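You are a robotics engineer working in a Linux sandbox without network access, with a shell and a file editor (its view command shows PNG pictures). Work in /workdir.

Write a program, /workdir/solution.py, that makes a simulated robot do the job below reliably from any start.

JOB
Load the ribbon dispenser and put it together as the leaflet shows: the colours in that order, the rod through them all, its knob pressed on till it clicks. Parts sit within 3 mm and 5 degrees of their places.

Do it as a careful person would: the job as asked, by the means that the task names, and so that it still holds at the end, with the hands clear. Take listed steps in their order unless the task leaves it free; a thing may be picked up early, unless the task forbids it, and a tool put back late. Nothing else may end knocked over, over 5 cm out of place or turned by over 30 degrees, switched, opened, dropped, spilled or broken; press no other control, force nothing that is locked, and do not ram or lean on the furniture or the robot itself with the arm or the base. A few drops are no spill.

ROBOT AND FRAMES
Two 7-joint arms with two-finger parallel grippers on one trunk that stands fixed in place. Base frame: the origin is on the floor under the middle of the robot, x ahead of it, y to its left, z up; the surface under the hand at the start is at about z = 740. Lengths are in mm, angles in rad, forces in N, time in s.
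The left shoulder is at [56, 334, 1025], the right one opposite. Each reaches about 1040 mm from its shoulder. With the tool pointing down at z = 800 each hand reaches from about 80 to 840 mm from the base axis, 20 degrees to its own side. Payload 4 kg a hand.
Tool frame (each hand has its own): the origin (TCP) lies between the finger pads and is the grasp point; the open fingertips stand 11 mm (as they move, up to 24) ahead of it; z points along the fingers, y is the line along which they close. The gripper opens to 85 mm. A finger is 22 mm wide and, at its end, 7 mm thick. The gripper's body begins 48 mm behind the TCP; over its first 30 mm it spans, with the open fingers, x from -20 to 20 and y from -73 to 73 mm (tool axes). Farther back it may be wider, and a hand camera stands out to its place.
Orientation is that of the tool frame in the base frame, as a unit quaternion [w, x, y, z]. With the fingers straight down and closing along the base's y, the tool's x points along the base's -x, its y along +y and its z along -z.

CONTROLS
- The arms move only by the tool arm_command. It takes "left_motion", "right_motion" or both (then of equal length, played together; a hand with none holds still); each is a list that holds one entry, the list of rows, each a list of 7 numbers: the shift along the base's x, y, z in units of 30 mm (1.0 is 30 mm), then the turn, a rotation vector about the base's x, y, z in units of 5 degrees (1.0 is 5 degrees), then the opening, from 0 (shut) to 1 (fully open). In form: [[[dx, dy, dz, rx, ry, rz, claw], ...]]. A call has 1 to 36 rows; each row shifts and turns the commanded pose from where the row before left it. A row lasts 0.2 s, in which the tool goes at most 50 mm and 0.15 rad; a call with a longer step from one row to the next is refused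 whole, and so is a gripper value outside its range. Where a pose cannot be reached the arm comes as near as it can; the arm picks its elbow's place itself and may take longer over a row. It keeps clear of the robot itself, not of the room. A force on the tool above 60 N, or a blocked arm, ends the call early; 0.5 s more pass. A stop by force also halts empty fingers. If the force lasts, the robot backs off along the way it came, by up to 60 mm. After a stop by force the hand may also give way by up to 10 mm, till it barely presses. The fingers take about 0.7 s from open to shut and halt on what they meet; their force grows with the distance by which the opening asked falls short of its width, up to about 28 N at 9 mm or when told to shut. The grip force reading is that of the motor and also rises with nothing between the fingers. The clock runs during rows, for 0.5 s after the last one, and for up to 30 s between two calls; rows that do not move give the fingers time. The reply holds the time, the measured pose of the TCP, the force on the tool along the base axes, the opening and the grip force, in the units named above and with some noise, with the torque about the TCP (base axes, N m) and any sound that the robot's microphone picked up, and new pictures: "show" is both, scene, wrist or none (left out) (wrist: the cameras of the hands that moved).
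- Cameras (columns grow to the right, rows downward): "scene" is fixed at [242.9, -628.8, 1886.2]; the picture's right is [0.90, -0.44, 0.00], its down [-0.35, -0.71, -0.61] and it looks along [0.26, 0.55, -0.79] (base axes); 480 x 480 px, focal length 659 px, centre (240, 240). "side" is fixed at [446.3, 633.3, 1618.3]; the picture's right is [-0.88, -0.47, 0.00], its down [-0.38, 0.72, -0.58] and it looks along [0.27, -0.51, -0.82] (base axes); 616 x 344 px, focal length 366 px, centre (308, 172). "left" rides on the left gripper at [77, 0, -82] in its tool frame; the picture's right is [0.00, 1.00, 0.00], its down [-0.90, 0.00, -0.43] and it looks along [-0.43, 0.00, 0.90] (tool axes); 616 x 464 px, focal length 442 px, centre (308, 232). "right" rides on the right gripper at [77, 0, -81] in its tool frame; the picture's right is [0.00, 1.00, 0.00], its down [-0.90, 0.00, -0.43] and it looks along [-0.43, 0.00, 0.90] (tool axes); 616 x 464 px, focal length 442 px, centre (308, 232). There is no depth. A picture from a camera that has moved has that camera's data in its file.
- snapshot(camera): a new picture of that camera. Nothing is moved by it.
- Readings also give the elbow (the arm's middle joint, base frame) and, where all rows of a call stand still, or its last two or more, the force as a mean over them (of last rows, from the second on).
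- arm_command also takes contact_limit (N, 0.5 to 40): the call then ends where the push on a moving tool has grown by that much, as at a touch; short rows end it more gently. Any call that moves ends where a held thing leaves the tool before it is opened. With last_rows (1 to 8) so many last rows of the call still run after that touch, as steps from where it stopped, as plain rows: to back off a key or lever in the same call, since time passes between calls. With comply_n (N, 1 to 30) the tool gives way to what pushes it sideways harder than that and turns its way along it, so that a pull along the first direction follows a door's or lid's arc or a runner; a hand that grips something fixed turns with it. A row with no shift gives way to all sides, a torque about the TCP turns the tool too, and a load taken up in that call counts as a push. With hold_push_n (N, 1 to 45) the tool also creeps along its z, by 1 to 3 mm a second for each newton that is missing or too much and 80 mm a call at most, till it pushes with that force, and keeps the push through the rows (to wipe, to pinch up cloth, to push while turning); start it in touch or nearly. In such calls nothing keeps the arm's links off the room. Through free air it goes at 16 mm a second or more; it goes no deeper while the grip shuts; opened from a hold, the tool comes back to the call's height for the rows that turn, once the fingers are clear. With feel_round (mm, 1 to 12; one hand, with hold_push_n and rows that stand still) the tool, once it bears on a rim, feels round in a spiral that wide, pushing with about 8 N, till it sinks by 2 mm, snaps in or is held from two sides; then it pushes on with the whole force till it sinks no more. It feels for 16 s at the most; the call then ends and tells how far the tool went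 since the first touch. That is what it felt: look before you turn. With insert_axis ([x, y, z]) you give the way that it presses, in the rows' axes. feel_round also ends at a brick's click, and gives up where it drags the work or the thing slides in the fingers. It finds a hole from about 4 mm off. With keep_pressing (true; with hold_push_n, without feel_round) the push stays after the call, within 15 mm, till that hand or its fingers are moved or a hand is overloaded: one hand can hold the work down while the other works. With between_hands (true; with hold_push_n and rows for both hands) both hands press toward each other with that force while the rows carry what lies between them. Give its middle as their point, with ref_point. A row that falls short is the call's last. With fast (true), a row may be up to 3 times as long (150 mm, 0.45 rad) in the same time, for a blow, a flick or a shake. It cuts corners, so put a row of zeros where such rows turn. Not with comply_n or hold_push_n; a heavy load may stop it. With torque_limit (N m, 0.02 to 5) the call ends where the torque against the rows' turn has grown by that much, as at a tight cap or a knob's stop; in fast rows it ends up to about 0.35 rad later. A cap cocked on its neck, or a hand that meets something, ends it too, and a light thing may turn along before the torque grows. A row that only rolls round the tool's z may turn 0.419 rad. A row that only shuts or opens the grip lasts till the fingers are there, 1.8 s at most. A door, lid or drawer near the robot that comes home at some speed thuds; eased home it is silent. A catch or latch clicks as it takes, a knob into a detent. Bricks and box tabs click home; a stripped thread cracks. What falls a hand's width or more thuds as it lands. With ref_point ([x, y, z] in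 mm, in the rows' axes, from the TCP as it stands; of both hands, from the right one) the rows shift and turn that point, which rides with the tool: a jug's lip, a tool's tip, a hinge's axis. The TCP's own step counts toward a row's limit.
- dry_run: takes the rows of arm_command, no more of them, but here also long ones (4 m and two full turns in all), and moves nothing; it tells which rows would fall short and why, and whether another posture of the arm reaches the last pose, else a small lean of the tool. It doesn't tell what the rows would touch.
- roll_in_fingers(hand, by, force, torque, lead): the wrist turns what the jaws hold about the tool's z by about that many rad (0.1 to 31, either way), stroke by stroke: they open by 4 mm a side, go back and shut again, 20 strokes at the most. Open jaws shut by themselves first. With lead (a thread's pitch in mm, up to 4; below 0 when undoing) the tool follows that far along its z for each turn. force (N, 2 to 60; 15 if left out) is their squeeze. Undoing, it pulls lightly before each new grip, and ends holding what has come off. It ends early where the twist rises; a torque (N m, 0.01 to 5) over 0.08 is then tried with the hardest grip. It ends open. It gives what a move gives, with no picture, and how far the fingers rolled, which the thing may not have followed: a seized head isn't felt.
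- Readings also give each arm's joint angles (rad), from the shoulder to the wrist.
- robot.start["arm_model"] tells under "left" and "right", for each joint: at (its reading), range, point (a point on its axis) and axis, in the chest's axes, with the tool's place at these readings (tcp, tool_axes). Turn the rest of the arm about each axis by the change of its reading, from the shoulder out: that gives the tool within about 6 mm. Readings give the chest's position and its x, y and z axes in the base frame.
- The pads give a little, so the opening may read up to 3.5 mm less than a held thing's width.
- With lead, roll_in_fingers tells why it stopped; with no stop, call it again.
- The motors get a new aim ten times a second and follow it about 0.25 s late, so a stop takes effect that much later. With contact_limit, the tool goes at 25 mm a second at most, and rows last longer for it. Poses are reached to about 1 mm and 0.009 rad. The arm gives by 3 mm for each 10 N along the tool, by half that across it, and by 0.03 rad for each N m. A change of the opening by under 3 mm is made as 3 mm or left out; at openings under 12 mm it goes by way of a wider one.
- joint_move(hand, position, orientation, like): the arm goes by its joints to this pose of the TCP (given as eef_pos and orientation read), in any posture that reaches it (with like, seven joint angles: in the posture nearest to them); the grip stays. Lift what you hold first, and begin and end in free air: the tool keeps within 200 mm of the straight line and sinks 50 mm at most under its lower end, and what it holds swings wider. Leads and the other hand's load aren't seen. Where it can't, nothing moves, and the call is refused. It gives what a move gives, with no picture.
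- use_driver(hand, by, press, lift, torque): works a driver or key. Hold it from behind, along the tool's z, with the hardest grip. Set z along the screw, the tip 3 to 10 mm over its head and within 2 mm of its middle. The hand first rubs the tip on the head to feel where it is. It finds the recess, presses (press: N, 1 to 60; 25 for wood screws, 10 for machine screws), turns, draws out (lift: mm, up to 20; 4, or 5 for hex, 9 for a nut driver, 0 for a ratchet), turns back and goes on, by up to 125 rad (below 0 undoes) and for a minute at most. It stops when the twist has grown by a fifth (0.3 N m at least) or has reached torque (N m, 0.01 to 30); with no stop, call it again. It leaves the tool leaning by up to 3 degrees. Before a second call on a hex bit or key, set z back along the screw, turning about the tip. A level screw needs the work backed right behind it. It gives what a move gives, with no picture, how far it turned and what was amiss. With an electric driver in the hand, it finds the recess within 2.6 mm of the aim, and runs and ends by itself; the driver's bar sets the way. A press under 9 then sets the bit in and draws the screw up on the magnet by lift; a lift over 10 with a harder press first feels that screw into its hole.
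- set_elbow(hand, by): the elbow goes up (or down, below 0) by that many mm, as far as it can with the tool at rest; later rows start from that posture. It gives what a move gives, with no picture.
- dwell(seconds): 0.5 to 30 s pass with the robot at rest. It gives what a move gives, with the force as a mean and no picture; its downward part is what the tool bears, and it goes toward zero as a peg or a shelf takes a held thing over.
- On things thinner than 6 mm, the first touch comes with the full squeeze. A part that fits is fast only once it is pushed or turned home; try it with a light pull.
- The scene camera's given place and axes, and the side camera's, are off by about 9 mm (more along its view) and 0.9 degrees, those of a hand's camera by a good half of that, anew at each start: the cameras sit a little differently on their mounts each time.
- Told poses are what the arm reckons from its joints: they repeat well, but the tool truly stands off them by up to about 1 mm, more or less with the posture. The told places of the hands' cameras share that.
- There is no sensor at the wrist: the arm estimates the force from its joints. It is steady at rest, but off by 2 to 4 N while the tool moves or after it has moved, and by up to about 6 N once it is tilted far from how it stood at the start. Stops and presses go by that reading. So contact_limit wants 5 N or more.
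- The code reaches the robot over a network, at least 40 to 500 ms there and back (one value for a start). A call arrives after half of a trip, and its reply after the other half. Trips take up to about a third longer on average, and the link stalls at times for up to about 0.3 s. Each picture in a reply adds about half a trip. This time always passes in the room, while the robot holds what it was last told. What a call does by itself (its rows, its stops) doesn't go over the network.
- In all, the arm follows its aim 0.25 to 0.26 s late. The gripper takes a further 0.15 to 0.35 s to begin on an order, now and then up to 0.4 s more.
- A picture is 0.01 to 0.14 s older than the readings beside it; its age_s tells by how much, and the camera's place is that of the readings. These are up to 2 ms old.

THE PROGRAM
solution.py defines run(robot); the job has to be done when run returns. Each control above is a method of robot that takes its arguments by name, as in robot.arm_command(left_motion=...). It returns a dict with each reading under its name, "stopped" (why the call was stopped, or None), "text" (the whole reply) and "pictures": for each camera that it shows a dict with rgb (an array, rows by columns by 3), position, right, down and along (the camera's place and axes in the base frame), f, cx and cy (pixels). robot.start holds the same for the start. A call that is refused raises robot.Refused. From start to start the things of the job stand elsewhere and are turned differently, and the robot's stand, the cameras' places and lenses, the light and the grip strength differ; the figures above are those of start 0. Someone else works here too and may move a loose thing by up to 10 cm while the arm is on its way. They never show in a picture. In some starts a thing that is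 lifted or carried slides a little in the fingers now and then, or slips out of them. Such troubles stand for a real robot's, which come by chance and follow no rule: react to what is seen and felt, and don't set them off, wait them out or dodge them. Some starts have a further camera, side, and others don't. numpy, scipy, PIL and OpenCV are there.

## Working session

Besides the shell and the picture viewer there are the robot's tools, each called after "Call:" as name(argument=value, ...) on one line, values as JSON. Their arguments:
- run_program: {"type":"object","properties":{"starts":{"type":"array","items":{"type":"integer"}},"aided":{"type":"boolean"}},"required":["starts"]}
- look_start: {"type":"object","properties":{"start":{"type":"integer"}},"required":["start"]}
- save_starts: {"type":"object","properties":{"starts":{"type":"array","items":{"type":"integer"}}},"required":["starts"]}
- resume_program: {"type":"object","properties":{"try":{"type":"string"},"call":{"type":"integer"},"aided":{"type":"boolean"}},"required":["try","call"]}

Start 0 reads:
clock: 0.0
left_eef_pos: [457.1, 293.9, 1097.9]
left_orientation: [0.001, 0.0, 1.0, 0.0]
left_wrist_force: [0.0, 0.0, 0.0]
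left_torque: [0.0, 0.0, 0.0]
left_opening: 85.2
left_grasp_force: 0.0
left_joint angles: [-0.716, 0.438, -1.244, 1.433, 0.414, 1.559, 2.639]
left_elbow: [183.8, 450.8, 1408.0]
right_eef_pos: [374.5, -34.9, 1018.6]
right_orientation: [-0.001, 0.001, 1.0, 0.0]
right_wrist_force: [0.0, 0.0, 0.0]
right_torque: [0.0, 0.0, 0.0]
right_opening: 85.2
right_grasp_force: 0.0
right_joint angles: [0.667, 0.325, -0.113, 1.559, 0.037, 1.262, 2.353]
right_elbow: [168.0, -252.0, 1424.1]
chest position: [0.1, 0.2, 1024.8]
chest axes: [[1.0, 0.0, 0.0], [0.0, 1.0, 0.0], [0.0, 0.0, 1.0]]
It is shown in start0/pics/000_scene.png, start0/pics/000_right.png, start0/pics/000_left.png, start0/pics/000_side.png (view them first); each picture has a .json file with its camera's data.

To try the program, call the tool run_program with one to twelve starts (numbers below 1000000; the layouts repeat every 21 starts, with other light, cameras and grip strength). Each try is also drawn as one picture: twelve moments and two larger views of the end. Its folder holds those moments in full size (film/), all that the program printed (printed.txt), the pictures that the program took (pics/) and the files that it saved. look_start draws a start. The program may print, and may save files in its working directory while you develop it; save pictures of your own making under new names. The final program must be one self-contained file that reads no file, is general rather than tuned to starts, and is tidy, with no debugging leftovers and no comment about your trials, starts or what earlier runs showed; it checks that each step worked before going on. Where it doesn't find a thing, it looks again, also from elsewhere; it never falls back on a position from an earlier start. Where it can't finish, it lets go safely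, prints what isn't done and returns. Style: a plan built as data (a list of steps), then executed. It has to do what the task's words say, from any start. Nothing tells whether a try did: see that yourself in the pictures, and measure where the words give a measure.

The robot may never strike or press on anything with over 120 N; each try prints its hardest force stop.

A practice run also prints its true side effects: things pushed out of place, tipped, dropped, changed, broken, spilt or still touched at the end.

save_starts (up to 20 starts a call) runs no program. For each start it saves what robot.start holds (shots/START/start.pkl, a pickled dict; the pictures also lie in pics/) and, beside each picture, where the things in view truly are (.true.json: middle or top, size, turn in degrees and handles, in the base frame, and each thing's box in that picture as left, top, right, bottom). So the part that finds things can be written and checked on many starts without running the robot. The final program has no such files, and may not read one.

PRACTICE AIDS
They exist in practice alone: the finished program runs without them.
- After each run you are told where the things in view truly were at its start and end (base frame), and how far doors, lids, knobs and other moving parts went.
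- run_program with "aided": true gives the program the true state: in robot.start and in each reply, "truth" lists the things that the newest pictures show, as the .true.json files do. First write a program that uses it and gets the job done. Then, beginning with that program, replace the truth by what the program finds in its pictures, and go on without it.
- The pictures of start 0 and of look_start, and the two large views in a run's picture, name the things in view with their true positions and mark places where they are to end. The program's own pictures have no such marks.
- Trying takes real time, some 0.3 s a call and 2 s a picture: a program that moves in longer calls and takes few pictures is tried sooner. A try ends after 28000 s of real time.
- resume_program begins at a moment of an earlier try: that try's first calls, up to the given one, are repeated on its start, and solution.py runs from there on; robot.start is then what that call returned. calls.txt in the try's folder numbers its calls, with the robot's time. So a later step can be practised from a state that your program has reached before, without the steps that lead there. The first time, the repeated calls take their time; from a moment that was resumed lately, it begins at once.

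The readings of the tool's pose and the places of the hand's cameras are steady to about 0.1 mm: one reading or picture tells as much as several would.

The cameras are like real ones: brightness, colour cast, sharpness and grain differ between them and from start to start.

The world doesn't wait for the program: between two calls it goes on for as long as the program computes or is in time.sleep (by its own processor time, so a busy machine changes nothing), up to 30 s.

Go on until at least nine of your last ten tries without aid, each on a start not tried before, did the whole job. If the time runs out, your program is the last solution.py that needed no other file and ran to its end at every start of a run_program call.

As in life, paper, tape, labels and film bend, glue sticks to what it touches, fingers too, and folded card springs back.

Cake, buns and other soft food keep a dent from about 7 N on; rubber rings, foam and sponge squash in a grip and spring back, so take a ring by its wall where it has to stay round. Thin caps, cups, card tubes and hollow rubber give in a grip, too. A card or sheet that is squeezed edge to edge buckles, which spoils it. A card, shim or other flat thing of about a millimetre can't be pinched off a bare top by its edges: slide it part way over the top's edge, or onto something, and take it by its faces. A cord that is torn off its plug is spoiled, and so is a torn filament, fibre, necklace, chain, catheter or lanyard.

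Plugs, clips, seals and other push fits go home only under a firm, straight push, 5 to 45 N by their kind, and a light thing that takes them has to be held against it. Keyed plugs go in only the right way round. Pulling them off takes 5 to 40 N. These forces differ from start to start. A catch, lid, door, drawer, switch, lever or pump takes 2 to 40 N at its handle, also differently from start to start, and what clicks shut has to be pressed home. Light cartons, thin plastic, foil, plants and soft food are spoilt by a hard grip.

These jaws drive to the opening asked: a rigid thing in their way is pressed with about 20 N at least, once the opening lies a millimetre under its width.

```bash
cd /workdir; ls -laR . | head -50; cat start0/pics/*.json
```

```text
.:
total 16
drwxr-xr-x  4 agent agent 4096 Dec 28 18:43 .
drwxr-xr-x 22 root  root  4096 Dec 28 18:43 ..
drwxr-xr-x  2 agent agent 4096 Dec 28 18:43 pics
drwxr-xr-x  3 agent agent 4096 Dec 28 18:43 start0

./pics:
total 8
drwxr-xr-x 2 agent agent 4096 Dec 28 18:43 .
drwxr-xr-x 4 agent agent 4096 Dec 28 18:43 ..

./start0:
total 12
drwxr-xr-x 3 agent agent 4096 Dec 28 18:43 .
drwxr-xr-x 4 agent agent 4096 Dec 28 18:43 ..
drwxr-xr-x 2 agent agent 4096 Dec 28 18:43 pics

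./start0/pics:
total 1452
drwxr-xr-x 2 agent agent   4096 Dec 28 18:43 .
drwxr-xr-x 3 agent agent   4096 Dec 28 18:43 ..
-rw-r--r-- 1 agent agent    194 Jan  1  1970 000_left.json
-rw-r--r-- 1 agent agent 358447 Jan  1  1970 000_left.png
-rw-r--r-- 1 agent agent    191 Jan  1  1970 000_right.json
-rw-r--r-- 1 agent agent 320816 Jan  1  1970 000_right.png
-rw-r--r-- 1 agent agent    197 Jan  1  1970 000_scene.json
-rw-r--r-- 1 agent agent 395335 Jan  1  1970 000_scene.png
-rw-r--r-- 1 agent agent    194 Jan  1  1970 000_side.json
-rw-r--r-- 1 agent agent 380235 Jan  1  1970 000_side.png
{"position": [380.0, 292.9, 1179.1], "right": [0.0003, 1.0, -0.0018], "down": [0.9016, 0.0006, 0.4325], "along": [0.4325, -0.0019, -0.9016], "f": 441.9, "cx": 308.0, "cy": 232.0, "age_s": 0.019}{"position": [297.6, -35.2, 1100.2], "right": [0.0027, 1.0, -0.0012], "down": [0.9028, -0.0019, 0.43], "along": [0.43, -0.0022, -0.9028], "f": 441.9, "cx": 308.0, "cy": 232.0, "age_s": 0.038}{"position": [242.9, -628.8, 1886.2], "right": [0.9002, -0.4355, 0.0], "down": [-0.3456, -0.7144, -0.6084], "along": [0.2649, 0.5477, -0.7936], "f": 659.4, "cx": 240.0, "cy": 240.0, "age_s": 0.025}{"position": [446.3, 633.3, 1618.3], "right": [-0.882, -0.4713, 0.0], "down": [-0.3847, 0.72, -0.5776], "along": [0.2722, -0.5094, -0.8163], "f": 366.2, "cx": 308.0, "cy": 172.0, "age_s": 0.033}
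```

View /workdir/start0/pics/000_scene.png

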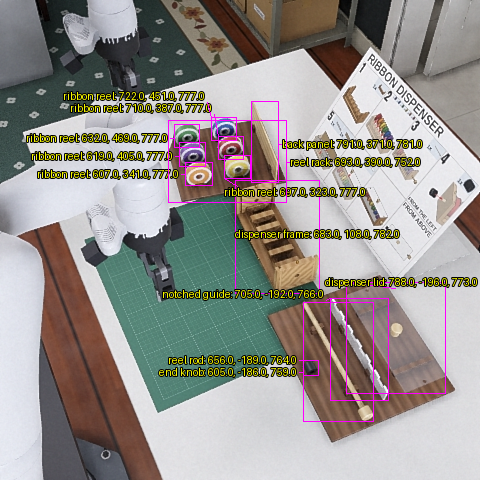

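View /workdir/start0/pics/000_right.png

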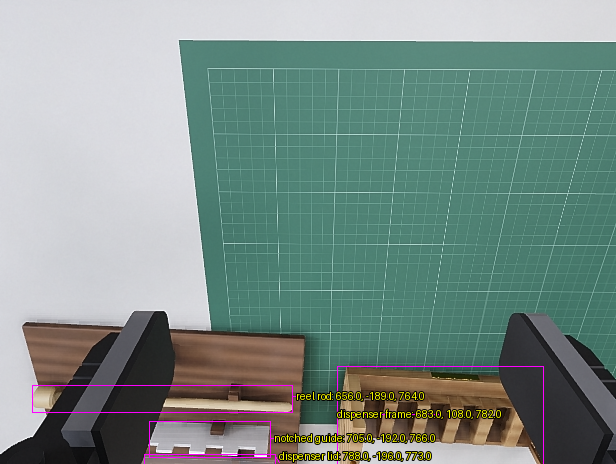

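View /workdir/start0/pics/000_left.png

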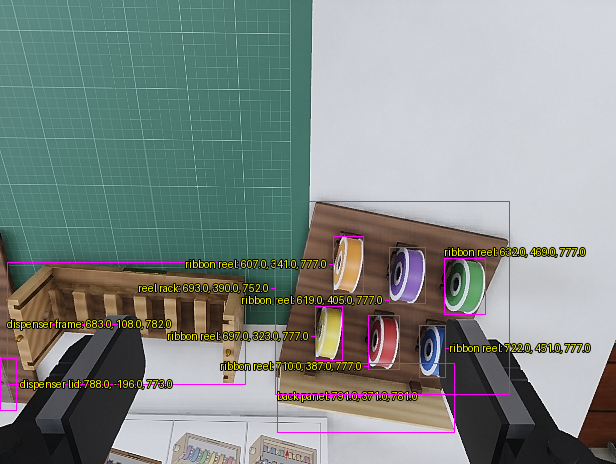

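View /workdir/start0/pics/000_side.png

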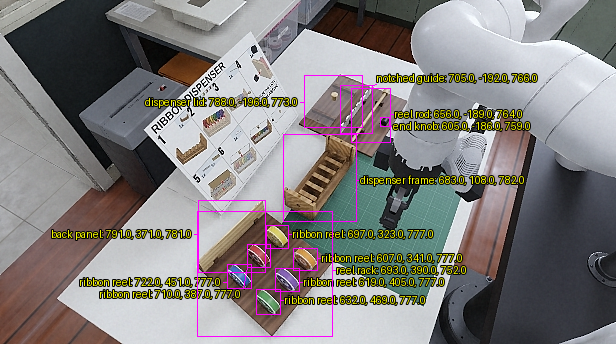

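Call:
save_starts(starts=[0,1,2,3,4,5,6,7,8,9,10,11,12,13,14,15,16,17,18,19])

```text
shots/0: start.pkl, pics/000_scene.true.json, pics/000_right.true.json, pics/000_left.true.json, pics/000_side.true.json
shots/1: start.pkl, pics/000_scene.true.json, pics/000_right.true.json, pics/000_left.true.json, pics/000_side.true.json
shots/2: start.pkl, pics/000_scene.true.json, pics/000_right.true.json, pics/000_left.true.json, pics/000_side.true.json
shots/3: start.pkl, pics/000_scene.true.json, pics/000_right.true.json, pics/000_left.true.json, pics/000_side.true.json
shots/4: start.pkl, pics/000_scene.true.json, pics/000_right.true.json, pics/000_left.true.json, pics/000_side.true.json
shots/5: start.pkl, pics/000_scene.true.json, pics/000_right.true.json, pics/000_left.true.json, pics/000_side.true.json
shots/6: start.pkl, pics/000_scene.true.json, pics/000_right.true.json, pics/000_left.true.json, pics/000_side.true.json
shots/7: start.pkl, pics/000_scene.true.json, pics/000_right.true.json, pics/000_left.true.json, pics/000_side.true.json
shots/8: start.pkl, pics/000_scene.true.json, pics/000_right.true.json, pics/000_left.true.json, pics/000_side.true.json
shots/9: start.pkl, pics/000_scene.true.json, pics/000_right.true.json, pics/000_left.true.json, pics/000_side.true.json
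shots/10: start.pkl, pics/000_scene.true.json, pics/000_right.true.json, pics/000_left.true.json, pics/000_side.true.json
shots/11: start.pkl, pics/000_scene.true.json, pics/000_right.true.json, pics/000_left.true.json, pics/000_side.true.json
shots/12: start.pkl, pics/000_scene.true.json, pics/000_right.true.json, pics/000_left.true.json, pics/000_side.true.json
shots/13: start.pkl, pics/000_scene.true.json, pics/000_right.true.json, pics/000_left.true.json, pics/000_side.true.json
shots/14: start.pkl, pics/000_scene.true.json, pics/000_right.true.json, pics/000_left.true.json, pics/000_side.true.json
shots/15: start.pkl, pics/000_scene.true.json, pics/000_right.true.json, pics/000_left.true.json, pics/000_side.true.json
shots/16: start.pkl, pics/000_scene.true.json, pics/000_right.true.json, pics/000_left.true.json, pics/000_side.true.json
shots/17: start.pkl, pics/000_scene.true.json, pics/000_right.true.json, pics/000_left.true.json, pics/000_side.true.json
shots/18: start.pkl, pics/000_scene.true.json, pics/000_right.true.json, pics/000_left.true.json, pics/000_side.true.json
shots/19: start.pkl, pics/000_scene.true.json, pics/000_right.true.json, pics/000_left.true.json, pics/000_side.true.json
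```

```bash
cd /workdir; ls -R shots | head -40; nproc; free -g; python3 -c "import sys,numpy,scipy,cv2,PIL;print(sys.version,numpy.__version__,scipy.__version__,cv2.__version__,PIL.__version__)"; pip list 2>/dev/null
```

```text
shots:
0
1
10
11
12
13
14
15
16
17
18
19
2
3
4
5
6
7
8
9

shots/0:
pics
start.pkl

shots/0/pics:
000_left.json
000_left.png
000_left.true.json
000_right.json
000_right.png
000_right.true.json
000_scene.json
000_scene.png
000_scene.true.json
000_side.json
000_side.png
000_side.true.json

2
               total        used        free      shared  buff/cache   available
Mem:               3           0           3           0           0           3
Swap:              0           0           0
3.13.15 (main, Aug  5 2026, 12:25:43) [GCC 15.3.0] 2.3.5 1.16.1 4.12.0 12.3.0
```

```bash
cd /workdir; cat shots/0/pics/000_scene.true.json; echo; python3 -c "
import pickle
s=pickle.load(open('shots/0/start.pkl','rb'))
for k,v in s.items():
    if k=='pictures': print(k,{c:{kk:(vv.shape if kk=='rgb' else vv) for kk,vv in p.items()} for c,p in v.items()})
    else: print(k,repr(v))
"
```

```text
{"time_s": 0.0, "things": [{"name": "dispenser frame", "centre": [683.0, 108.0, 782.0], "size": [228.0, 92.0, 85.0], "yaw": -94.0, "tilt": 0, "foot_top_z": [740.0, 825.0], "box": [235, 180, 319, 293]}, {"name": "ribbon reel", "centre": [710.0, 387.0, 777.0], "size": [57.0, 57.0, 18.0], "yaw": 169.0, "tilt": 90, "foot_top_z": [748.0, 805.0], "box": [218, 136, 243, 159]}, {"name": "ribbon reel", "centre": [607.0, 341.0, 777.0], "size": [57.0, 57.0, 18.0], "yaw": 169.0, "tilt": 90, "foot_top_z": [748.0, 805.0], "box": [185, 162, 212, 185]}, {"name": "ribbon reel", "centre": [697.0, 323.0, 777.0], "size": [57.0, 57.0, 18.0], "yaw": 169.0, "tilt": 90, "foot_top_z": [748.0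, 805.0], "box": [224, 155, 250, 178]}, {"name": "ribbon reel", "centre": [632.0, 469.0, 777.0], "size": [57.0, 57.0, 18.0], "yaw": 169.0, "tilt": 90, "foot_top_z": [748.0, 805.0], "box": [174, 124, 199, 147]}, {"name": "ribbon reel", "centre": [722.0, 451.0, 777.0], "size": [57.0, 57.0, 18.0], "yaw": 169.0, "tilt": 90, "foot_top_z": [748.0, 805.0], "box": [211, 117, 236, 140]}, {"name": "ribbon reel", "centre": [619.0, 405.0, 777.0], "size": [57.0, 57.0, 18.0], "yaw": 169.0, "tilt": 90, "foot_top_z": [748.0, 805.0], "box": [179, 142, 205, 166]}, {"name": "back panel", "centre": [791.0, 371.0, 781.0], "size": [213.0, 4.0, 66.0], "yaw": -101.0, "tilt": 0, "foot_top_z": [748.0, 813.0], "box": [251, 101, 278, 182]}, {"name": "notched guide", "centre": [705.0, -192.0, 766.0], "size": [213.0, 4.0, 36.0], "yaw": -93.0, "tilt": 0, "foot_top_z": [748.0, 784.0], "box": [330, 298, 388, 400]}, {"name": "reel rod", "centre": [656.0, -189.0, 764.0], "size": [22.0, 22.0, 261.0], "yaw": -3.0, "tilt": 90, "foot_top_z": [752.0, 777.0], "box": [303, 302, 373, 421]}, {"name": "dispenser lid", "centre": [788.0, -196.0, 773.0], "size": [228.0, 92.0, 26.0], "yaw": -93.0, "tilt": 0, "foot_top_z": [760.0, 786.0], "box": [346, 282, 445, 393]}, {"name": "end knob", "centre": [605.0, -186.0, 759.0], "size": [22.0, 22.0, 20.0], "yaw": 177.0, "tilt": 90, "foot_top_z": [748.0, 770.0], "box": [303, 360, 318, 375]}, {"name": "reel rack", "centre": [693.0, 390.0, 752.0], "size": [220.0, 250.0, 24.0], "yaw": -101.0, "tilt": 0, "foot_top_z": [740.0, 764.0], "box": [168, 120, 286, 202]}]}
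stopped None
text 'clock: 0.0\nleft_eef_pos: [457.1, 293.9, 1097.9]\nleft_orientation: [0.001, 0.0, 1.0, 0.0]\nleft_wrist_force: [0.0, 0.0, 0.0]\nleft_torque: [0.0, 0.0, 0.0]\nleft_opening: 85.2\nleft_grasp_force: 0.0\nleft_joint angles: [-0.716, 0.438, -1.244, 1.433, 0.414, 1.559, 2.639]\nleft_elbow: [183.8, 450.8, 1408.0]\nright_eef_pos: [374.5, -34.9, 1018.6]\nright_orientation: [-0.001, 0.001, 1.0, 0.0]\nright_wrist_force: [0.0, 0.0, 0.0]\nright_torque: [0.0, 0.0, 0.0]\nright_opening: 85.2\nright_grasp_force: 0.0\nright_joint angles: [0.667, 0.325, -0.113, 1.559, 0.037, 1.262, 2.353]\nright_elbow: [168.0, -252.0, 1424.1]\nchest position: [0.1, 0.2, 1024.8]\nchest axes: [[1.0, 0.0, 0.0], [0.0, 1.0, 0.0], [0.0, 0.0, 1.0]]'
clock 0.0
left_eef_pos [457.1, 293.9, 1097.9]
left_orientation [0.001, 0.0, 1.0, 0.0]
left_wrist_force [0.0, 0.0, 0.0]
left_torque [0.0, 0.0, 0.0]
left_opening 85.2
left_grasp_force 0.0
left_joint angles [-0.716, 0.438, -1.244, 1.433, 0.414, 1.559, 2.639]
left_elbow [183.8, 450.8, 1408.0]
right_eef_pos [374.5, -34.9, 1018.6]
right_orientation [-0.001, 0.001, 1.0, 0.0]
right_wrist_force [0.0, 0.0, 0.0]
right_torque [0.0, 0.0, 0.0]
right_opening 85.2
right_grasp_force 0.0
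right_joint angles [0.667, 0.325, -0.113, 1.559, 0.037, 1.262, 2.353]
right_elbow [168.0, -252.0, 1424.1]
chest position [0.1, 0.2, 1024.8]
chest axes [[1.0, 0.0, 0.0], [0.0, 1.0, 0.0], [0.0, 0.0, 1.0]]
pictures {'scene': {'position': array([ 242.9, -628.8, 1886.2]), 'right': array([ 0.9002, -0.4355,  0.    ]), 'down': array([-0.3456, -0.7144, -0.6084]), 'along': array([ 0.2649,  0.5477, -0.7936]), 'f': 659.4, 'cx': 240.0, 'cy': 240.0, 'age_s': 0.025, 'rgb': (480, 480, 3)}, 'right': {'position': array([ 297.6,  -35.2, 1100.2]), 'right': array([ 0.0027,  1.    , -0.0012]), 'down': array([ 0.9028, -0.0019,  0.43  ]), 'along': array([ 0.43  , -0.0022, -0.9028]), 'f': 441.9, 'cx': 308.0, 'cy': 232.0, 'age_s': 0.038, 'rgb': (464, 616, 3)}, 'left': {'position': array([ 380. ,  292.9, 1179.1]), 'right': array([ 3.0e-04,  1.0e+00, -1.8e-03]), 'down': array([9.016e-01, 6.000e-04, 4.325e-01]), 'along': array([ 0.4325, -0.0019, -0.9016]), 'f': 441.9, 'cx': 308.0, 'cy': 232.0, 'age_s': 0.019, 'rgb': (464, 616, 3)}, 'side': {'position': array([ 446.3,  633.3, 1618.3]), 'right': array([-0.882 , -0.4713,  0.    ]), 'down': array([-0.3847,  0.72  , -0.5776]), 'along': array([ 0.2722, -0.5094, -0.8163]), 'f': 366.2, 'cx': 308.0, 'cy': 172.0, 'age_s': 0.033, 'rgb': (344, 616, 3)}}
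arm_model {'left': {'at': [-0.71524, 0.43773, -1.24355, 1.43361, 0.41329, 1.55806, 2.63911], 'range': [[-3.05433, 3.05433], [-2.19911, 2.19911], [-3.05433, 3.05433], [0.03491, 2.53073], [-3.05433, 3.05433], [-2.04204, 2.04204], [-3.05433, 3.05433]], 'point': [[60.0, 330.0, -128.4], [56.5, 334.1, 0.0], [119.6, 397.4, 190.5], [184.2, 450.7, 383.6], [364.1, 345.3, 383.9], [456.9, 294.2, 382.7], [457.0, 293.9, 215.2]], 'axis': [[0.0, 0.0, -1.0], [-0.6558, 0.755, 0.0], [0.32, 0.278, 0.9057], [0.4368, 0.805, -0.4014], [0.8766, -0.4811, -0.0112], [0.4812, 0.8766, 0.0002], [0.0015, -0.0006, -1.0]], 'slides': [False, False, False, False, False, False, False], 'tcp': [457.3, 293.8, 73.2], 'tool_axes': [[-1.0, -0.0005, -0.0015], [-0.0005, 1.0, -0.0006], [0.0015, -0.0006, -1.0]]}, 'right': {'at': [0.66706, 0.32481, -0.11397, 1.55875, 0.03718, 1.261, 2.35305], 'range': [[-3.05433, 3.05433], [-2.19911, 2.19911], [-3.05433, 3.05433], [0.03491, 2.53073], [-3.05433, 3.05433], [-2.04204, 2.04204], [-3.05433, 3.05433]], 'point': [[60.0, -330.0, -128.4], [63.3, -334.2, 0.0], [120.0, -297.7, 199.4], [168.3, -251.6, 399.0], [304.0, -106.5, 335.5], [375.1, -35.0, 303.2], [374.7, -34.8, 135.7]], 'axis': [[0.0, 0.0, 1.0], [-0.6187, 0.7856, 0.0], [-0.2507, -0.1975, -0.9477], [-0.6994, 0.7138, 0.0363], [-0.6723, -0.6743, 0.3056], [-0.7079, 0.7063, 0.0009], [0.0013, -0.0001, 1.0]], 'slides': [False, False, False, False, False, False, False], 'tcp': [374.6, -34.8, -6.3], 'tool_axes': [[-1.0, 0.0021, 0.0013], [0.0021, 1.0, 0.0001], [-0.0013, 0.0001, -1.0]]}}
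```

```bash
cd /workdir; mkdir -p v; cat > montage.py <<'E'
import sys,cv2,numpy as np
def montage(ims,cols,scale=1):
    h=max(i.shape[0] for i in ims); w=max(i.shape[1] for i in ims)
    rows=(len(ims)+cols-1)//cols
    M=np.zeros((rows*h,cols*w,3),np.uint8)
    for k,i in enumerate(ims):
        M[k//cols*h:k//cols*h+i.shape[0],k%cols*w:k%cols*w+i.shape[1]]=i
    if scale!=1: M=cv2.resize(M,None,fx=scale,fy=scale,interpolation=cv2.INTER_AREA if scale<1 else cv2.INTER_CUBIC)
    return M
if __name__=='__main__':
    out=sys.argv[1]; cols=int(sys.argv[2]); sc=float(sys.argv[3])
    cv2.imwrite(out,montage([cv2.imread(f) for f in sys.argv[4:]],cols,sc))
E
python3 montage.py v/m1.png 4 1 shots/{0,1,2,3,4,5,6,7,8,9,10,11}/pics/000_scene.png; python3 montage.py v/m2.png 4 1 shots/{12,13,14,15,16,17,18,19}/pics/000_scene.png
```

```text
(no output)
```

View /workdir/v/m1.png

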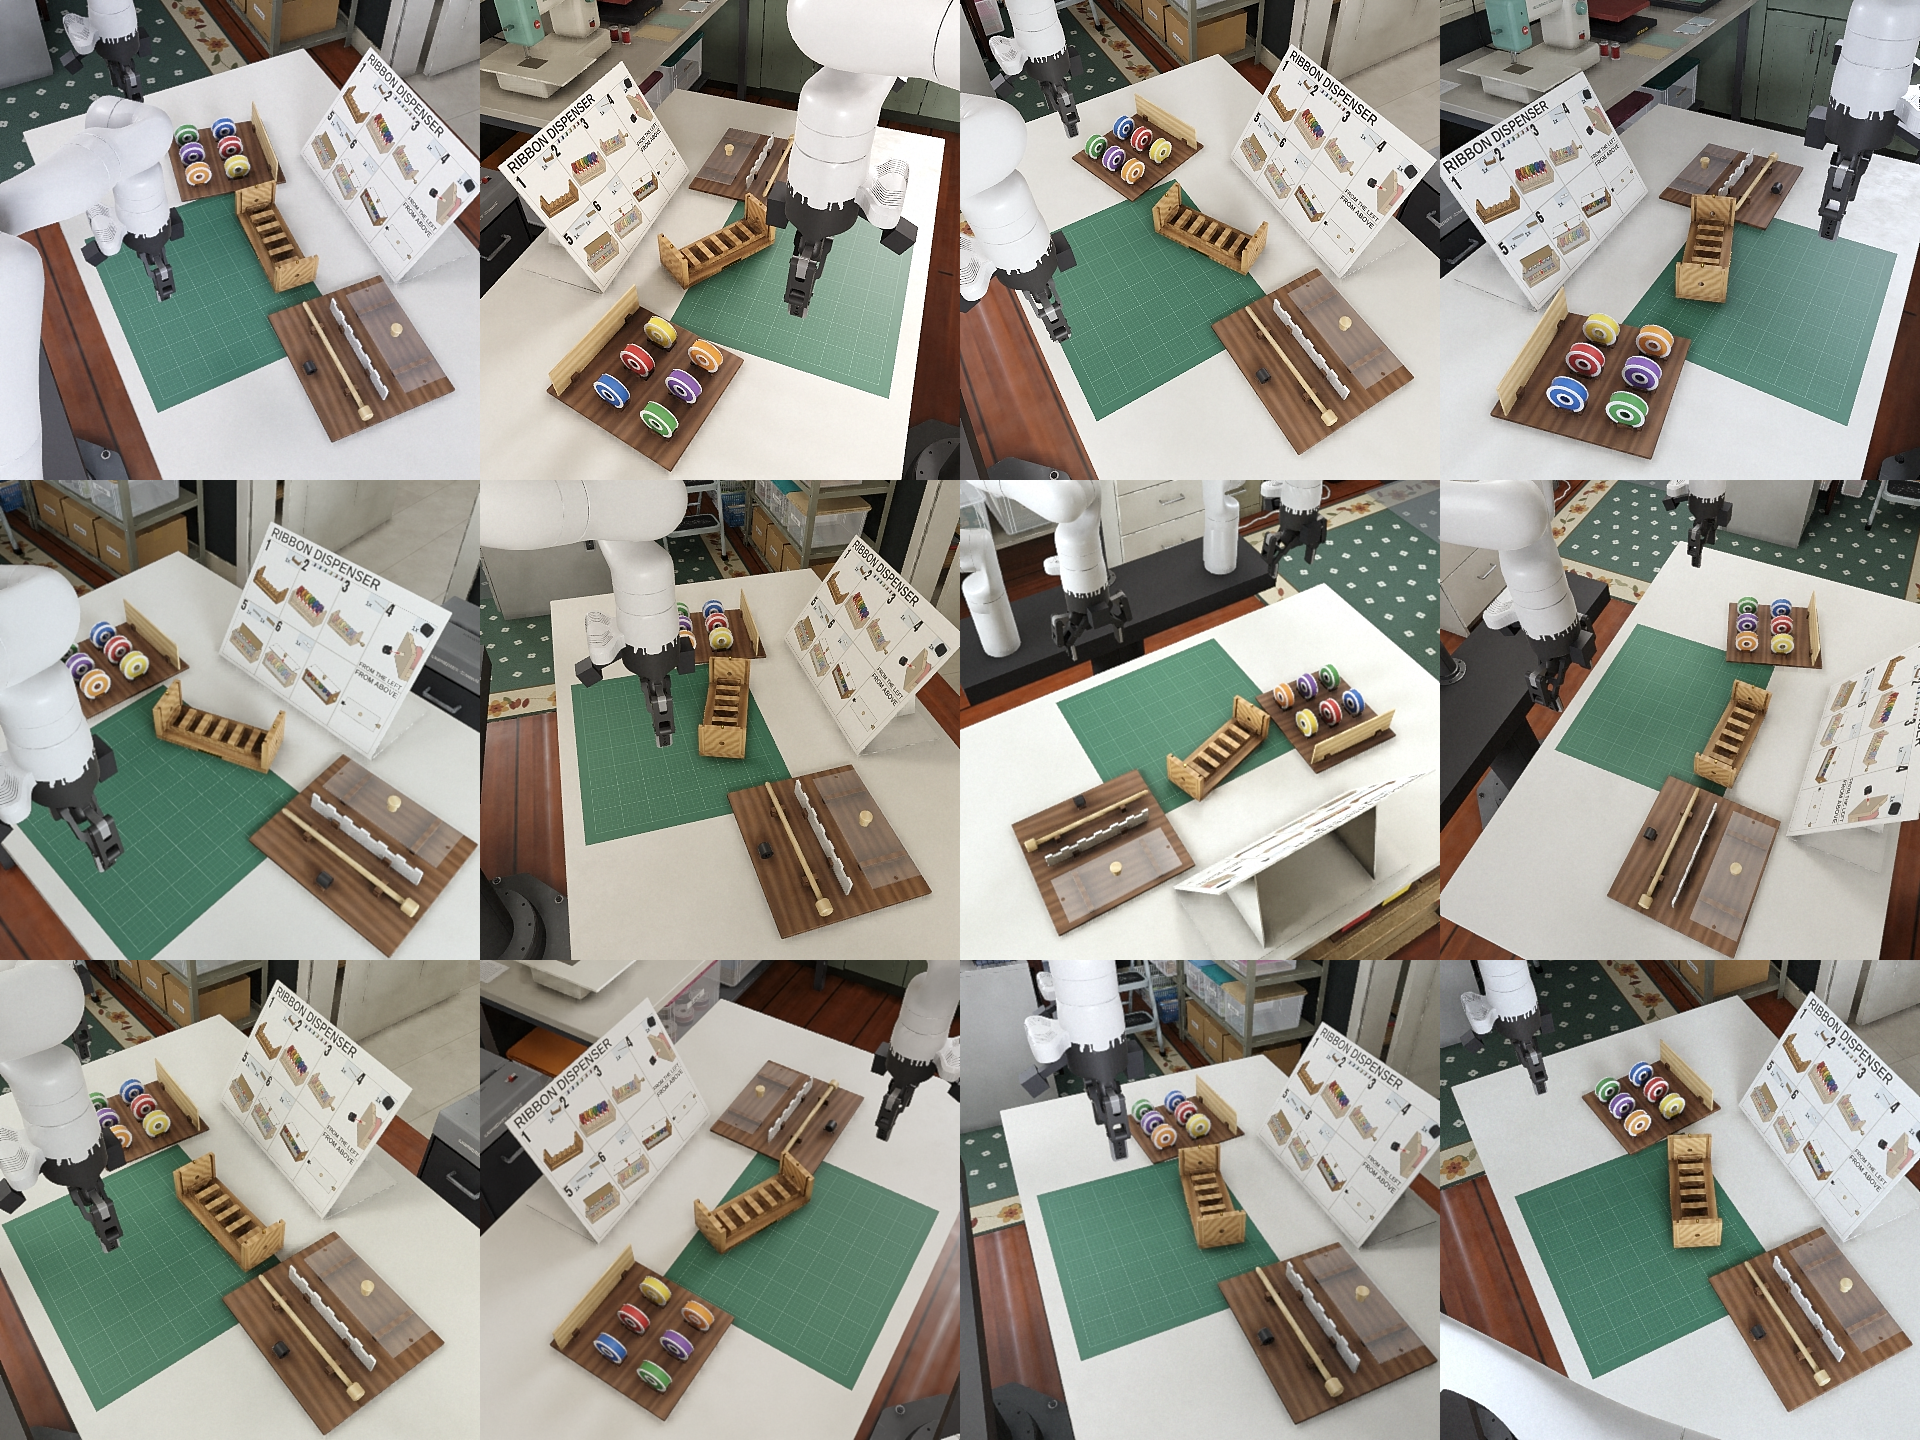

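```bash
cd /workdir; cat > tab.py <<'E'
import json,glob,pickle,sys
for s in range(21):
    th={}
    try: st=pickle.load(open(f'shots/{s}/start.pkl','rb'))
    except: continue
    best=[]
    for f in glob.glob(f'shots/{s}/pics/*.true.json'):
        t=json.load(open(f))['things']
        if len(t)>len(best): best=t
    d={}
    for t in best:
        if t['name']!='ribbon reel': d[t['name']]=t
    def g(n):
        t=d.get(n)
        return '%4d %4d %3d %4d'%(*t['centre'],t['yaw']) if t else ' '*18
    print('%2d'%s,'F',g('dispenser frame'),'| R',g('reel rack'),'| rod',g('reel rod'),'| knob',g('end knob'),'| lid',g('dispenser lid'),len(best),list(st['pictures']), st['left_eef_pos'],st['right_eef_pos'],st['chest position'], [round(p['f']) for p in st['pictures'].values()])
E
python3 tab.py
```

```text
 0 F  683  108 782  -94 | R  693  390 752 -101 | rod  656 -189 764   -3 | knob  605 -186 759  177 | lid  788 -196 773  -93 13 ['scene', 'right', 'left', 'side'] [457.1, 293.9, 1097.9] [374.5, -34.9, 1018.6] [0.1, 0.2, 1024.8] [659, 442, 442, 366]
 1 F  695  -12 782 -124 | R  700  304 752 -100 | rod  656 -325 764    0 | knob  605 -325 759  180 | lid  788 -325 773  -90 14 ['scene', 'right', 'left', 'side'] [467.2, 278.2, 1055.9] [513.5, -177.7, 996.1] [-0.1, 0.2, 1024.7] [512, 442, 442, 473]
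 2 F  741  151 782  -62 | R  729  476 752  -73 | rod  706 -175 764    0 | knob  655 -175 759  180 | lid  838 -175 773  -90 13 ['scene', 'right', 'left', 'side'] [540.8, 340.5, 1029.8] [375.1, -28.9, 1030.8] [-0.1, -0.1, 1024.8] [523, 442, 442, 380]
 3 F  703  107 782  -71 | R                    | rod  706 -175 764    0 | knob  655 -175 759  180 | lid  838 -175 773  -90 13 ['scene', 'right', 'left', 'side'] [456.8, 294.6, 1066.1] [524.4, -141.3, 999.1] [0.2, 0.1, 1024.7] [540, 442, 442, 463]
 4 F  749  155 782  -66 | R  724  470 752  -95 | rod  708 -183 764    2 | knob  657 -185 759 -178 | lid  841 -179 773  -88 13 ['scene', 'right', 'left', 'side'] [477.6, 406.2, 1099.1] [376.0, -24.8, 1012.7] [-0.0, 0.3, 1024.6] [586, 442, 442, 473]
 5 F  685   54 782 -110 | R  728  357 752  -96 | rod  708 -286 764    1 | knob  658 -287 759 -179 | lid  841 -283 773  -89 14 ['scene', 'right', 'left', 'side'] [464.1, 283.0, 1074.9] [513.0, -177.3, 1002.9] [0.0, -0.0, 1024.9] [501, 442, 442, 372]
 6 F  649  -44 782  -73 | R  675  226 752  -92 | rod  659 -355 764   -1 | knob  608 -354 759  179 | lid  792 -358 773  -91 14 ['scene', 'right', 'left', 'side'] [496.5, 221.2, 1055.1] [494.5, -226.2, 1042.1] [0.0, -0.0, 1024.7] [620, 442, 442, 473]
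 7 F  686   93 782  -93 | R  678  455 752  -73 | rod  658 -190 764   -1 | knob  607 -188 759  179 | lid  790 -193 773  -91 14 ['scene', 'right', 'left', 'side'] [482.8, 399.6, 991.5] [447.5, -104.9, 1077.2] [0.0, -0.0, 1024.8] [449, 442, 442, 369]
 8 F  636   54 782  -87 | R  629  413 752  -93 | rod  606 -225 764    0 | knob  555 -225 759  180 | lid  738 -225 773  -90 13 ['scene', 'right', 'left', 'side'] [513.8, 359.1, 1029.5] [373.6, -42.0, 1040.3] [-0.2, 0.1, 1024.8] [548, 442, 442, 346]
 9 F  642  -38 782 -114 | R                    | rod  656 -325 764    0 | knob  605 -325 759  180 | lid  788 -325 773  -90 13 ['scene', 'right', 'left', 'side'] [305.9, 578.2, 1061.2] [441.6, -128.8, 1044.9] [-0.1, 0.1, 1024.5] [619, 442, 442, 373]
10 F  651   13 782 -101 | R  701  317 752  -85 | rod  656 -325 764    0 | knob  605 -325 759  180 | lid  788 -325 773  -90 13 ['scene', 'right', 'left', 'side'] [497.0, 219.6, 1018.3] [439.7, -134.4, 1083.4] [-0.1, -0.1, 1024.9] [515, 442, 442, 473]
11 F  695   71 782 -113 | R  736  366 752  -82 | rod  708 -249 764    0 | knob  657 -249 759  180 | lid  841 -249 773  -90 13 ['scene', 'right', 'left', 'side'] [470.8, 271.7, 1021.6] [447.0, -602.6, 1063.8] [-0.0, -0.1, 1024.8] [610, 442, 442, 399]
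12 F  697    2 782  -74 | R                    | rod  706 -325 764    0 | knob  655 -325 759  180 | lid  838 -325 773  -90 12 ['scene', 'right', 'left', 'side'] [299.1, 583.6, 1077.2] [434.5, -152.0, 1088.5] [-0.0, 0.1, 1024.6] [659, 442, 442, 464]
13 F  628   31 782  -91 | R  639  331 752  -92 | rod  606 -264 764    0 | knob  555 -264 759 -180 | lid  738 -263 773  -90 15 ['scene', 'right', 'left', 'side'] [483.5, 248.0, 1003.7] [530.1, -120.9, 993.5] [0.2, -0.0, 1024.8] [467, 442, 442, 473]
14 F  674   80 782 -121 | R  704  427 752  -93 | rod  656 -225 764    0 | knob  605 -225 759  180 | lid  788 -225 773  -90 14 ['scene', 'right', 'left', 'side'] [517.3, 343.8, 1030.2] [521.0, -153.5, 1023.1] [0.1, 0.1, 1024.8] [659, 442, 442, 473]
15 F  656   69 782  -93 | R  676  345 752  -84 | rod  658 -260 764   -2 | knob  607 -258 759  178 | lid  790 -263 773  -92 13 ['scene', 'right', 'left', 'side'] [522.4, 363.9, 1095.5] [448.9, -97.7, 1086.8] [0.1, -0.0, 1024.8] [463, 442, 442, 473]
16 F  643   -6 782  -79 | R  676  326 752  -88 | rod  607 -348 764   -2 | knob  556 -346 759  178 | lid  740 -352 773  -92 13 ['scene', 'right', 'left', 'side'] [472.4, 268.9, 1077.0] [425.9, -173.4, 1099.9] [-0.1, -0.0, 1024.6] [659, 442, 442, 473]
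17 F  713   91 782  -99 | R  728  403 752  -83 | rod  706 -225 764    0 | knob  655 -225 759  180 | lid  838 -225 773  -90 13 ['scene', 'right', 'left', 'side'] [468.9, 275.0, 1060.0] [452.8, -78.2, 1063.1] [0.0, -0.2, 1024.9] [513, 442, 442, 401]
18 F  690   35 782 -112 | R  745  382 752  -72 | rod  706 -275 764    0 | knob  655 -275 759  180 | lid  838 -275 773  -90 14 ['scene', 'right', 'left', 'side'] [448.6, 307.2, 1060.7] [529.8, -120.0, 1010.1] [-0.1, 0.1, 1024.8] [553, 442, 442, 400]
19 F  640   75 782  -91 | R  677  417 752  -95 | rod  662 -236 764    0 | knob  611 -236 759 -180 | lid  794 -235 773  -90 13 ['scene', 'right', 'left', 'side'] [436.8, 324.0, 1071.4] [373.6, -44.9, 1046.6] [-0.0, 0.1, 1024.7] [530, 442, 442, 355]
```

Call:
look_start(start=1)

```text
clock: 0.0
left_eef_pos: [467.2, 278.2, 1055.9]
left_orientation: [0.001, -0.001, 1.0, 0.0]
left_wrist_force: [0.0, 0.0, 0.0]
left_torque: [0.0, 0.0, 0.0]
left_opening: 85.1
left_grasp_force: 0.2
left_joint angles: [-0.641, 0.48, -1.189, 1.513, 0.447, 1.449, 2.578]
left_elbow: [206.0, 450.1, 1401.1]
right_eef_pos: [513.5, -177.7, 996.1]
right_orientation: [0.0, 0.0, 1.0, 0.0]
right_wrist_force: [0.0, 0.0, 0.0]
right_torque: [0.0, 0.0, 0.0]
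right_opening: 85.1
right_grasp_force: 0.1
right_joint angles: [-0.171, 0.578, -0.831, 1.429, 0.429, 1.323, 2.457]
right_elbow: [280.9, -376.1, 1379.9]
chest position: [-0.1, 0.2, 1024.7]
chest axes: [[1.0, 0.0, 0.0], [0.0, 1.0, 0.0], [0.0, 0.0, 1.0]]
pictures: runs/002_start1/pics/000_scene.png, runs/002_start1/pics/000_right.png, runs/002_start1/pics/000_left.png, runs/002_start1/pics/000_side.png
```

View /workdir/runs/002_start1/pics/000_scene.png

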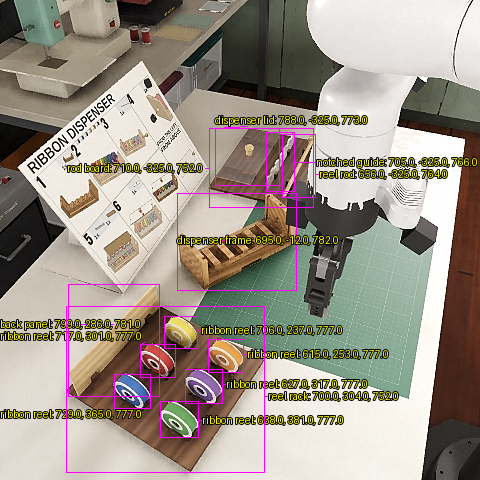

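```bash
cd /workdir; ls runs runs/*; python3 -c "
import json,glob
for s in (1,13):
    seen=set()
    for f in glob.glob(f'shots/{s}/pics/*.true.json'):
        for t in json.load(open(f))['things']:
            k=(t['name'],tuple(t['centre']))
            if k not in seen:
                seen.add(k); print(s,{a:b for a,b in t.items() if a!='box'})
"
```

```text
runs:
002_start1

runs/002_start1:
pics
1 {'name': 'dispenser frame', 'centre': [695.0, -12.0, 782.0], 'size': [228.0, 92.0, 85.0], 'yaw': -124.0, 'tilt': 0, 'foot_top_z': [740.0, 825.0]}
1 {'name': 'ribbon reel', 'centre': [717.0, 301.0, 777.0], 'size': [57.0, 57.0, 18.0], 'yaw': 170.0, 'tilt': 90, 'foot_top_z': [748.0, 805.0]}
1 {'name': 'ribbon reel', 'centre': [615.0, 253.0, 777.0], 'size': [57.0, 57.0, 18.0], 'yaw': 170.0, 'tilt': 90, 'foot_top_z': [748.0, 805.0]}
1 {'name': 'ribbon reel', 'centre': [706.0, 237.0, 777.0], 'size': [57.0, 57.0, 18.0], 'yaw': 170.0, 'tilt': 90, 'foot_top_z': [748.0, 805.0]}
1 {'name': 'ribbon reel', 'centre': [638.0, 381.0, 777.0], 'size': [57.0, 57.0, 18.0], 'yaw': 170.0, 'tilt': 90, 'foot_top_z': [748.0, 805.0]}
1 {'name': 'ribbon reel', 'centre': [729.0, 365.0, 777.0], 'size': [57.0, 57.0, 18.0], 'yaw': 170.0, 'tilt': 90, 'foot_top_z': [748.0, 805.0]}
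1 {'name': 'ribbon reel', 'centre': [627.0, 317.0, 777.0], 'size': [57.0, 57.0, 18.0], 'yaw': 170.0, 'tilt': 90, 'foot_top_z': [748.0, 805.0]}
1 {'name': 'back panel', 'centre': [799.0, 286.0, 781.0], 'size': [213.0, 4.0, 66.0], 'yaw': -100.0, 'tilt': 0, 'foot_top_z': [748.0, 813.0]}
1 {'name': 'notched guide', 'centre': [705.0, -325.0, 766.0], 'size': [213.0, 4.0, 36.0], 'yaw': -90.0, 'tilt': 0, 'foot_top_z': [748.0, 784.0]}
1 {'name': 'reel rod', 'centre': [656.0, -325.0, 764.0], 'size': [22.0, 22.0, 261.0], 'yaw': 0.0, 'tilt': 90, 'foot_top_z': [752.0, 777.0]}
1 {'name': 'dispenser lid', 'centre': [788.0, -325.0, 773.0], 'size': [228.0, 92.0, 26.0], 'yaw': -90.0, 'tilt': 0, 'foot_top_z': [760.0, 786.0]}
1 {'name': 'end knob', 'centre': [605.0, -325.0, 759.0], 'size': [22.0, 22.0, 20.0], 'yaw': 180.0, 'tilt': 90, 'foot_top_z': [748.0, 770.0]}
1 {'name': 'rod board', 'centre': [710.0, -325.0, 752.0], 'size': [280.0, 260.0, 25.0], 'yaw': -90.0, 'tilt': 0, 'foot_top_z': [740.0, 765.0]}
1 {'name': 'reel rack', 'centre': [700.0, 304.0, 752.0], 'size': [220.0, 250.0, 24.0], 'yaw': -100.0, 'tilt': 0, 'foot_top_z': [740.0, 764.0]}
13 {'name': 'dispenser frame', 'centre': [628.0, 31.0, 782.0], 'size': [228.0, 92.0, 85.0], 'yaw': -91.0, 'tilt': 0, 'foot_top_z': [740.0, 825.0]}
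13 {'name': 'ribbon reel', 'centre': [656.0, 330.0, 777.0], 'size': [57.0, 57.0, 18.0], 'yaw': 178.0, 'tilt': 90, 'foot_top_z': [748.0, 805.0]}
13 {'name': 'ribbon reel', 'centre': [562.0, 269.0, 777.0], 'size': [57.0, 57.0, 18.0], 'yaw': 178.0, 'tilt': 90, 'foot_top_z': [748.0, 805.0]}
13 {'name': 'ribbon reel', 'centre': [654.0, 265.0, 777.0], 'size': [57.0, 57.0, 18.0], 'yaw': 178.0, 'tilt': 90, 'foot_top_z': [748.0, 805.0]}
13 {'name': 'ribbon reel', 'centre': [566.0, 398.0, 777.0], 'size': [57.0, 57.0, 18.0], 'yaw': 178.0, 'tilt': 90, 'foot_top_z': [748.0, 805.0]}
13 {'name': 'ribbon reel', 'centre': [658.0, 395.0, 777.0], 'size': [57.0, 57.0, 18.0], 'yaw': 178.0, 'tilt': 90, 'foot_top_z': [748.0, 805.0]}
13 {'name': 'ribbon reel', 'centre': [564.0, 334.0, 777.0], 'size': [57.0, 57.0, 18.0], 'yaw': 178.0, 'tilt': 90, 'foot_top_z': [748.0, 805.0]}
13 {'name': 'back panel', 'centre': [739.0, 327.0, 781.0], 'size': [213.0, 4.0, 66.0], 'yaw': -92.0, 'tilt': 0, 'foot_top_z': [748.0, 813.0]}
13 {'name': 'notched guide', 'centre': [655.0, -263.0, 766.0], 'size': [213.0, 4.0, 36.0], 'yaw': -90.0, 'tilt': 0, 'foot_top_z': [748.0, 784.0]}
13 {'name': 'reel rod', 'centre': [606.0, -264.0, 764.0], 'size': [22.0, 22.0, 261.0], 'yaw': 0.0, 'tilt': 90, 'foot_top_z': [752.0, 777.0]}
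13 {'name': 'dispenser lid', 'centre': [738.0, -263.0, 773.0], 'size': [228.0, 92.0, 26.0], 'yaw': -90.0, 'tilt': 0, 'foot_top_z': [760.0, 786.0]}
13 {'name': 'end knob', 'centre': [555.0, -264.0, 759.0], 'size': [22.0, 22.0, 20.0], 'yaw': -180.0, 'tilt': 90, 'foot_top_z': [748.0, 770.0]}
13 {'name': 'reel rack', 'centre': [639.0, 331.0, 752.0], 'size': [220.0, 250.0, 24.0], 'yaw': -92.0, 'tilt': 0, 'foot_top_z': [740.0, 764.0]}
13 {'name': 'rod board', 'centre': [660.0, -263.0, 752.0], 'size': [280.0, 260.0, 25.0], 'yaw': -90.0, 'tilt': 0, 'foot_top_z': [740.0, 765.0]}
13 {'name': 'ribbon dispenser leaflet', 'centre': [907.0, 13.0, 873.0], 'size': [420.0, 193.0, 265.0], 'yaw': -90.0, 'tilt': 0, 'foot_top_z': [740.0, 1005.0]}
```

```bash
cd /workdir; cat > lib0.py <<'E'
import numpy as np, pickle
from scipy.spatial.transform import Rotation as Rot
DOWN=np.diag([-1.,1.,-1.])
def rz(a): return Rot.from_rotvec([0,0,np.radians(a)]).as_matrix()
def ry(a): return Rot.from_rotvec([0,np.radians(a),0]).as_matrix()
def rx(a): return Rot.from_rotvec([np.radians(a),0,0]).as_matrix()
CAMP=np.array([77,0,-82.]); CAMA=np.array([-0.43,0,0.903])
class Arm:
    def __init__(s,robot): s.r=robot; s.last=robot.start; s.grip={'left':1.,'right':1.}; s.shots=[]
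    def pose(s,h):
        q=s.last[h+'_orientation']
        return np.array(s.last[h+'_eef_pos'],float),Rot.from_quat([q[1],q[2],q[3],q[0]]).as_matrix()
    def go(s,h,p=None,R=None,g=None,step=40,show='none',**k):
        p0,R0=s.pose(h)
        p=p0 if p is None else np.array(p,float); R=R0 if R is None else R
        if g is not None: s.grip[h]=g
        w=Rot.from_matrix(R@R0.T).as_rotvec(); d=p-p0
        n=int(max(1,np.ceil(np.linalg.norm(d)/step),np.ceil(np.linalg.norm(w)/0.13)))
        row=list(d/n/30)+list(np.degrees(w)/n/5)+[s.grip[h]]
        row=[float(x) for x in row]
        s.last=s.r.arm_command(**{h+'_motion':[[row]*n]},show=show,**k)
        p1,R1=s.pose(h)
        print(h,'go',np.round(p,1),'err',np.round(p1-p,1),np.round(np.degrees(Rot.from_matrix(R1@R.T).as_rotvec()),2),'F',s.last[h+'_wrist_force'],'open',s.last[h+'_opening'],s.last['stopped'],'t',s.last['clock'])
        return s.last
    def look(s,h,target,dist,R,name=''):
        cam=np.array(target)-R@CAMA*dist
        s.go(h,cam-R@CAMP,R)
        r=s.r.snapshot(camera=h)
        s.shots.append((name,h,r['pictures'][h],{k:v for k,v in r.items() if k!='pictures'}))
        return r
    def save(s): pickle.dump(s.shots,open('shots.pkl','wb'))
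E
cat > ex1.py <<'E'
def run(robot):
    a=Arm(robot)
    T={t['name']:t for t in robot.start['truth']}
    print(T)
    F=np.array(T['dispenser frame']['centre']); fy=T['dispenser frame']['yaw']+90
    L=np.array([907,13,873.])
    a.go('right',[450,-350,1050])
    r=a.look('left',L+[0,0,20],420,ry(-32)@DOWN,'leaf')
    print(r.keys(), r['text'])
    up=np.array([0.53,0,0.85])
    for u in (60,-60):
        for y in (130,0,-130):
            a.look('left',L+[-10,y,0]+up*(u+25),215,ry(-32)@DOWN,'leaf')
    a.go('left',[550,50,1000],DOWN)
    a.look('left',F+[0,0,0],280,rz(fy)@DOWN,'frame')
    a.look('left',F+rz(fy)@[30,70,0],210,rz(fy)@DOWN,'frame')
    a.look('left',F+rz(fy)@[30,-70,0],210,rz(fy)@DOWN,'frame')
    a.look('left',F+rz(fy)@[0,-110,20],190,rz(fy-90)@ry(-15)@DOWN,'frame')
    a.look('left',F+rz(fy)@[0,110,20],200,rz(fy-90)@ry(-25)@DOWN,'frame')
    a.go('left',[550,300,1000],DOWN)
    K=np.array(T['reel rack']['centre'])
    a.look('left',K+[30,0,20],330,DOWN,'rack')
    a.look('left',K+[100,0,20],240,DOWN,'rack')
    a.look('left',K+[-20,-40,20],210,rz(45)@DOWN,'rack')
    a.go('left',[450,350,1050],DOWN)
    B=np.array(T['notched guide']['centre'])
    a.look('right',B+[30,0,0],350,DOWN,'board')
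    a.look('right',B+[-50,60,0],200,DOWN,'board')
    a.look('right',B+[-50,-60,0],200,DOWN,'board')
    a.look('right',B+[100,60,0],200,DOWN,'board')
    a.look('right',B+[-90,0,0],180,rz(70)@ry(-15)@DOWN,'board')
    a.go('right',B+[-100,0,200],DOWN)
    a.look('right',B+[-90,0,0],180,rz(-70)@ry(-15)@DOWN,'board')
    a.save()
E
cat lib0.py ex1.py > solution.py
```

```text
(no output)
```

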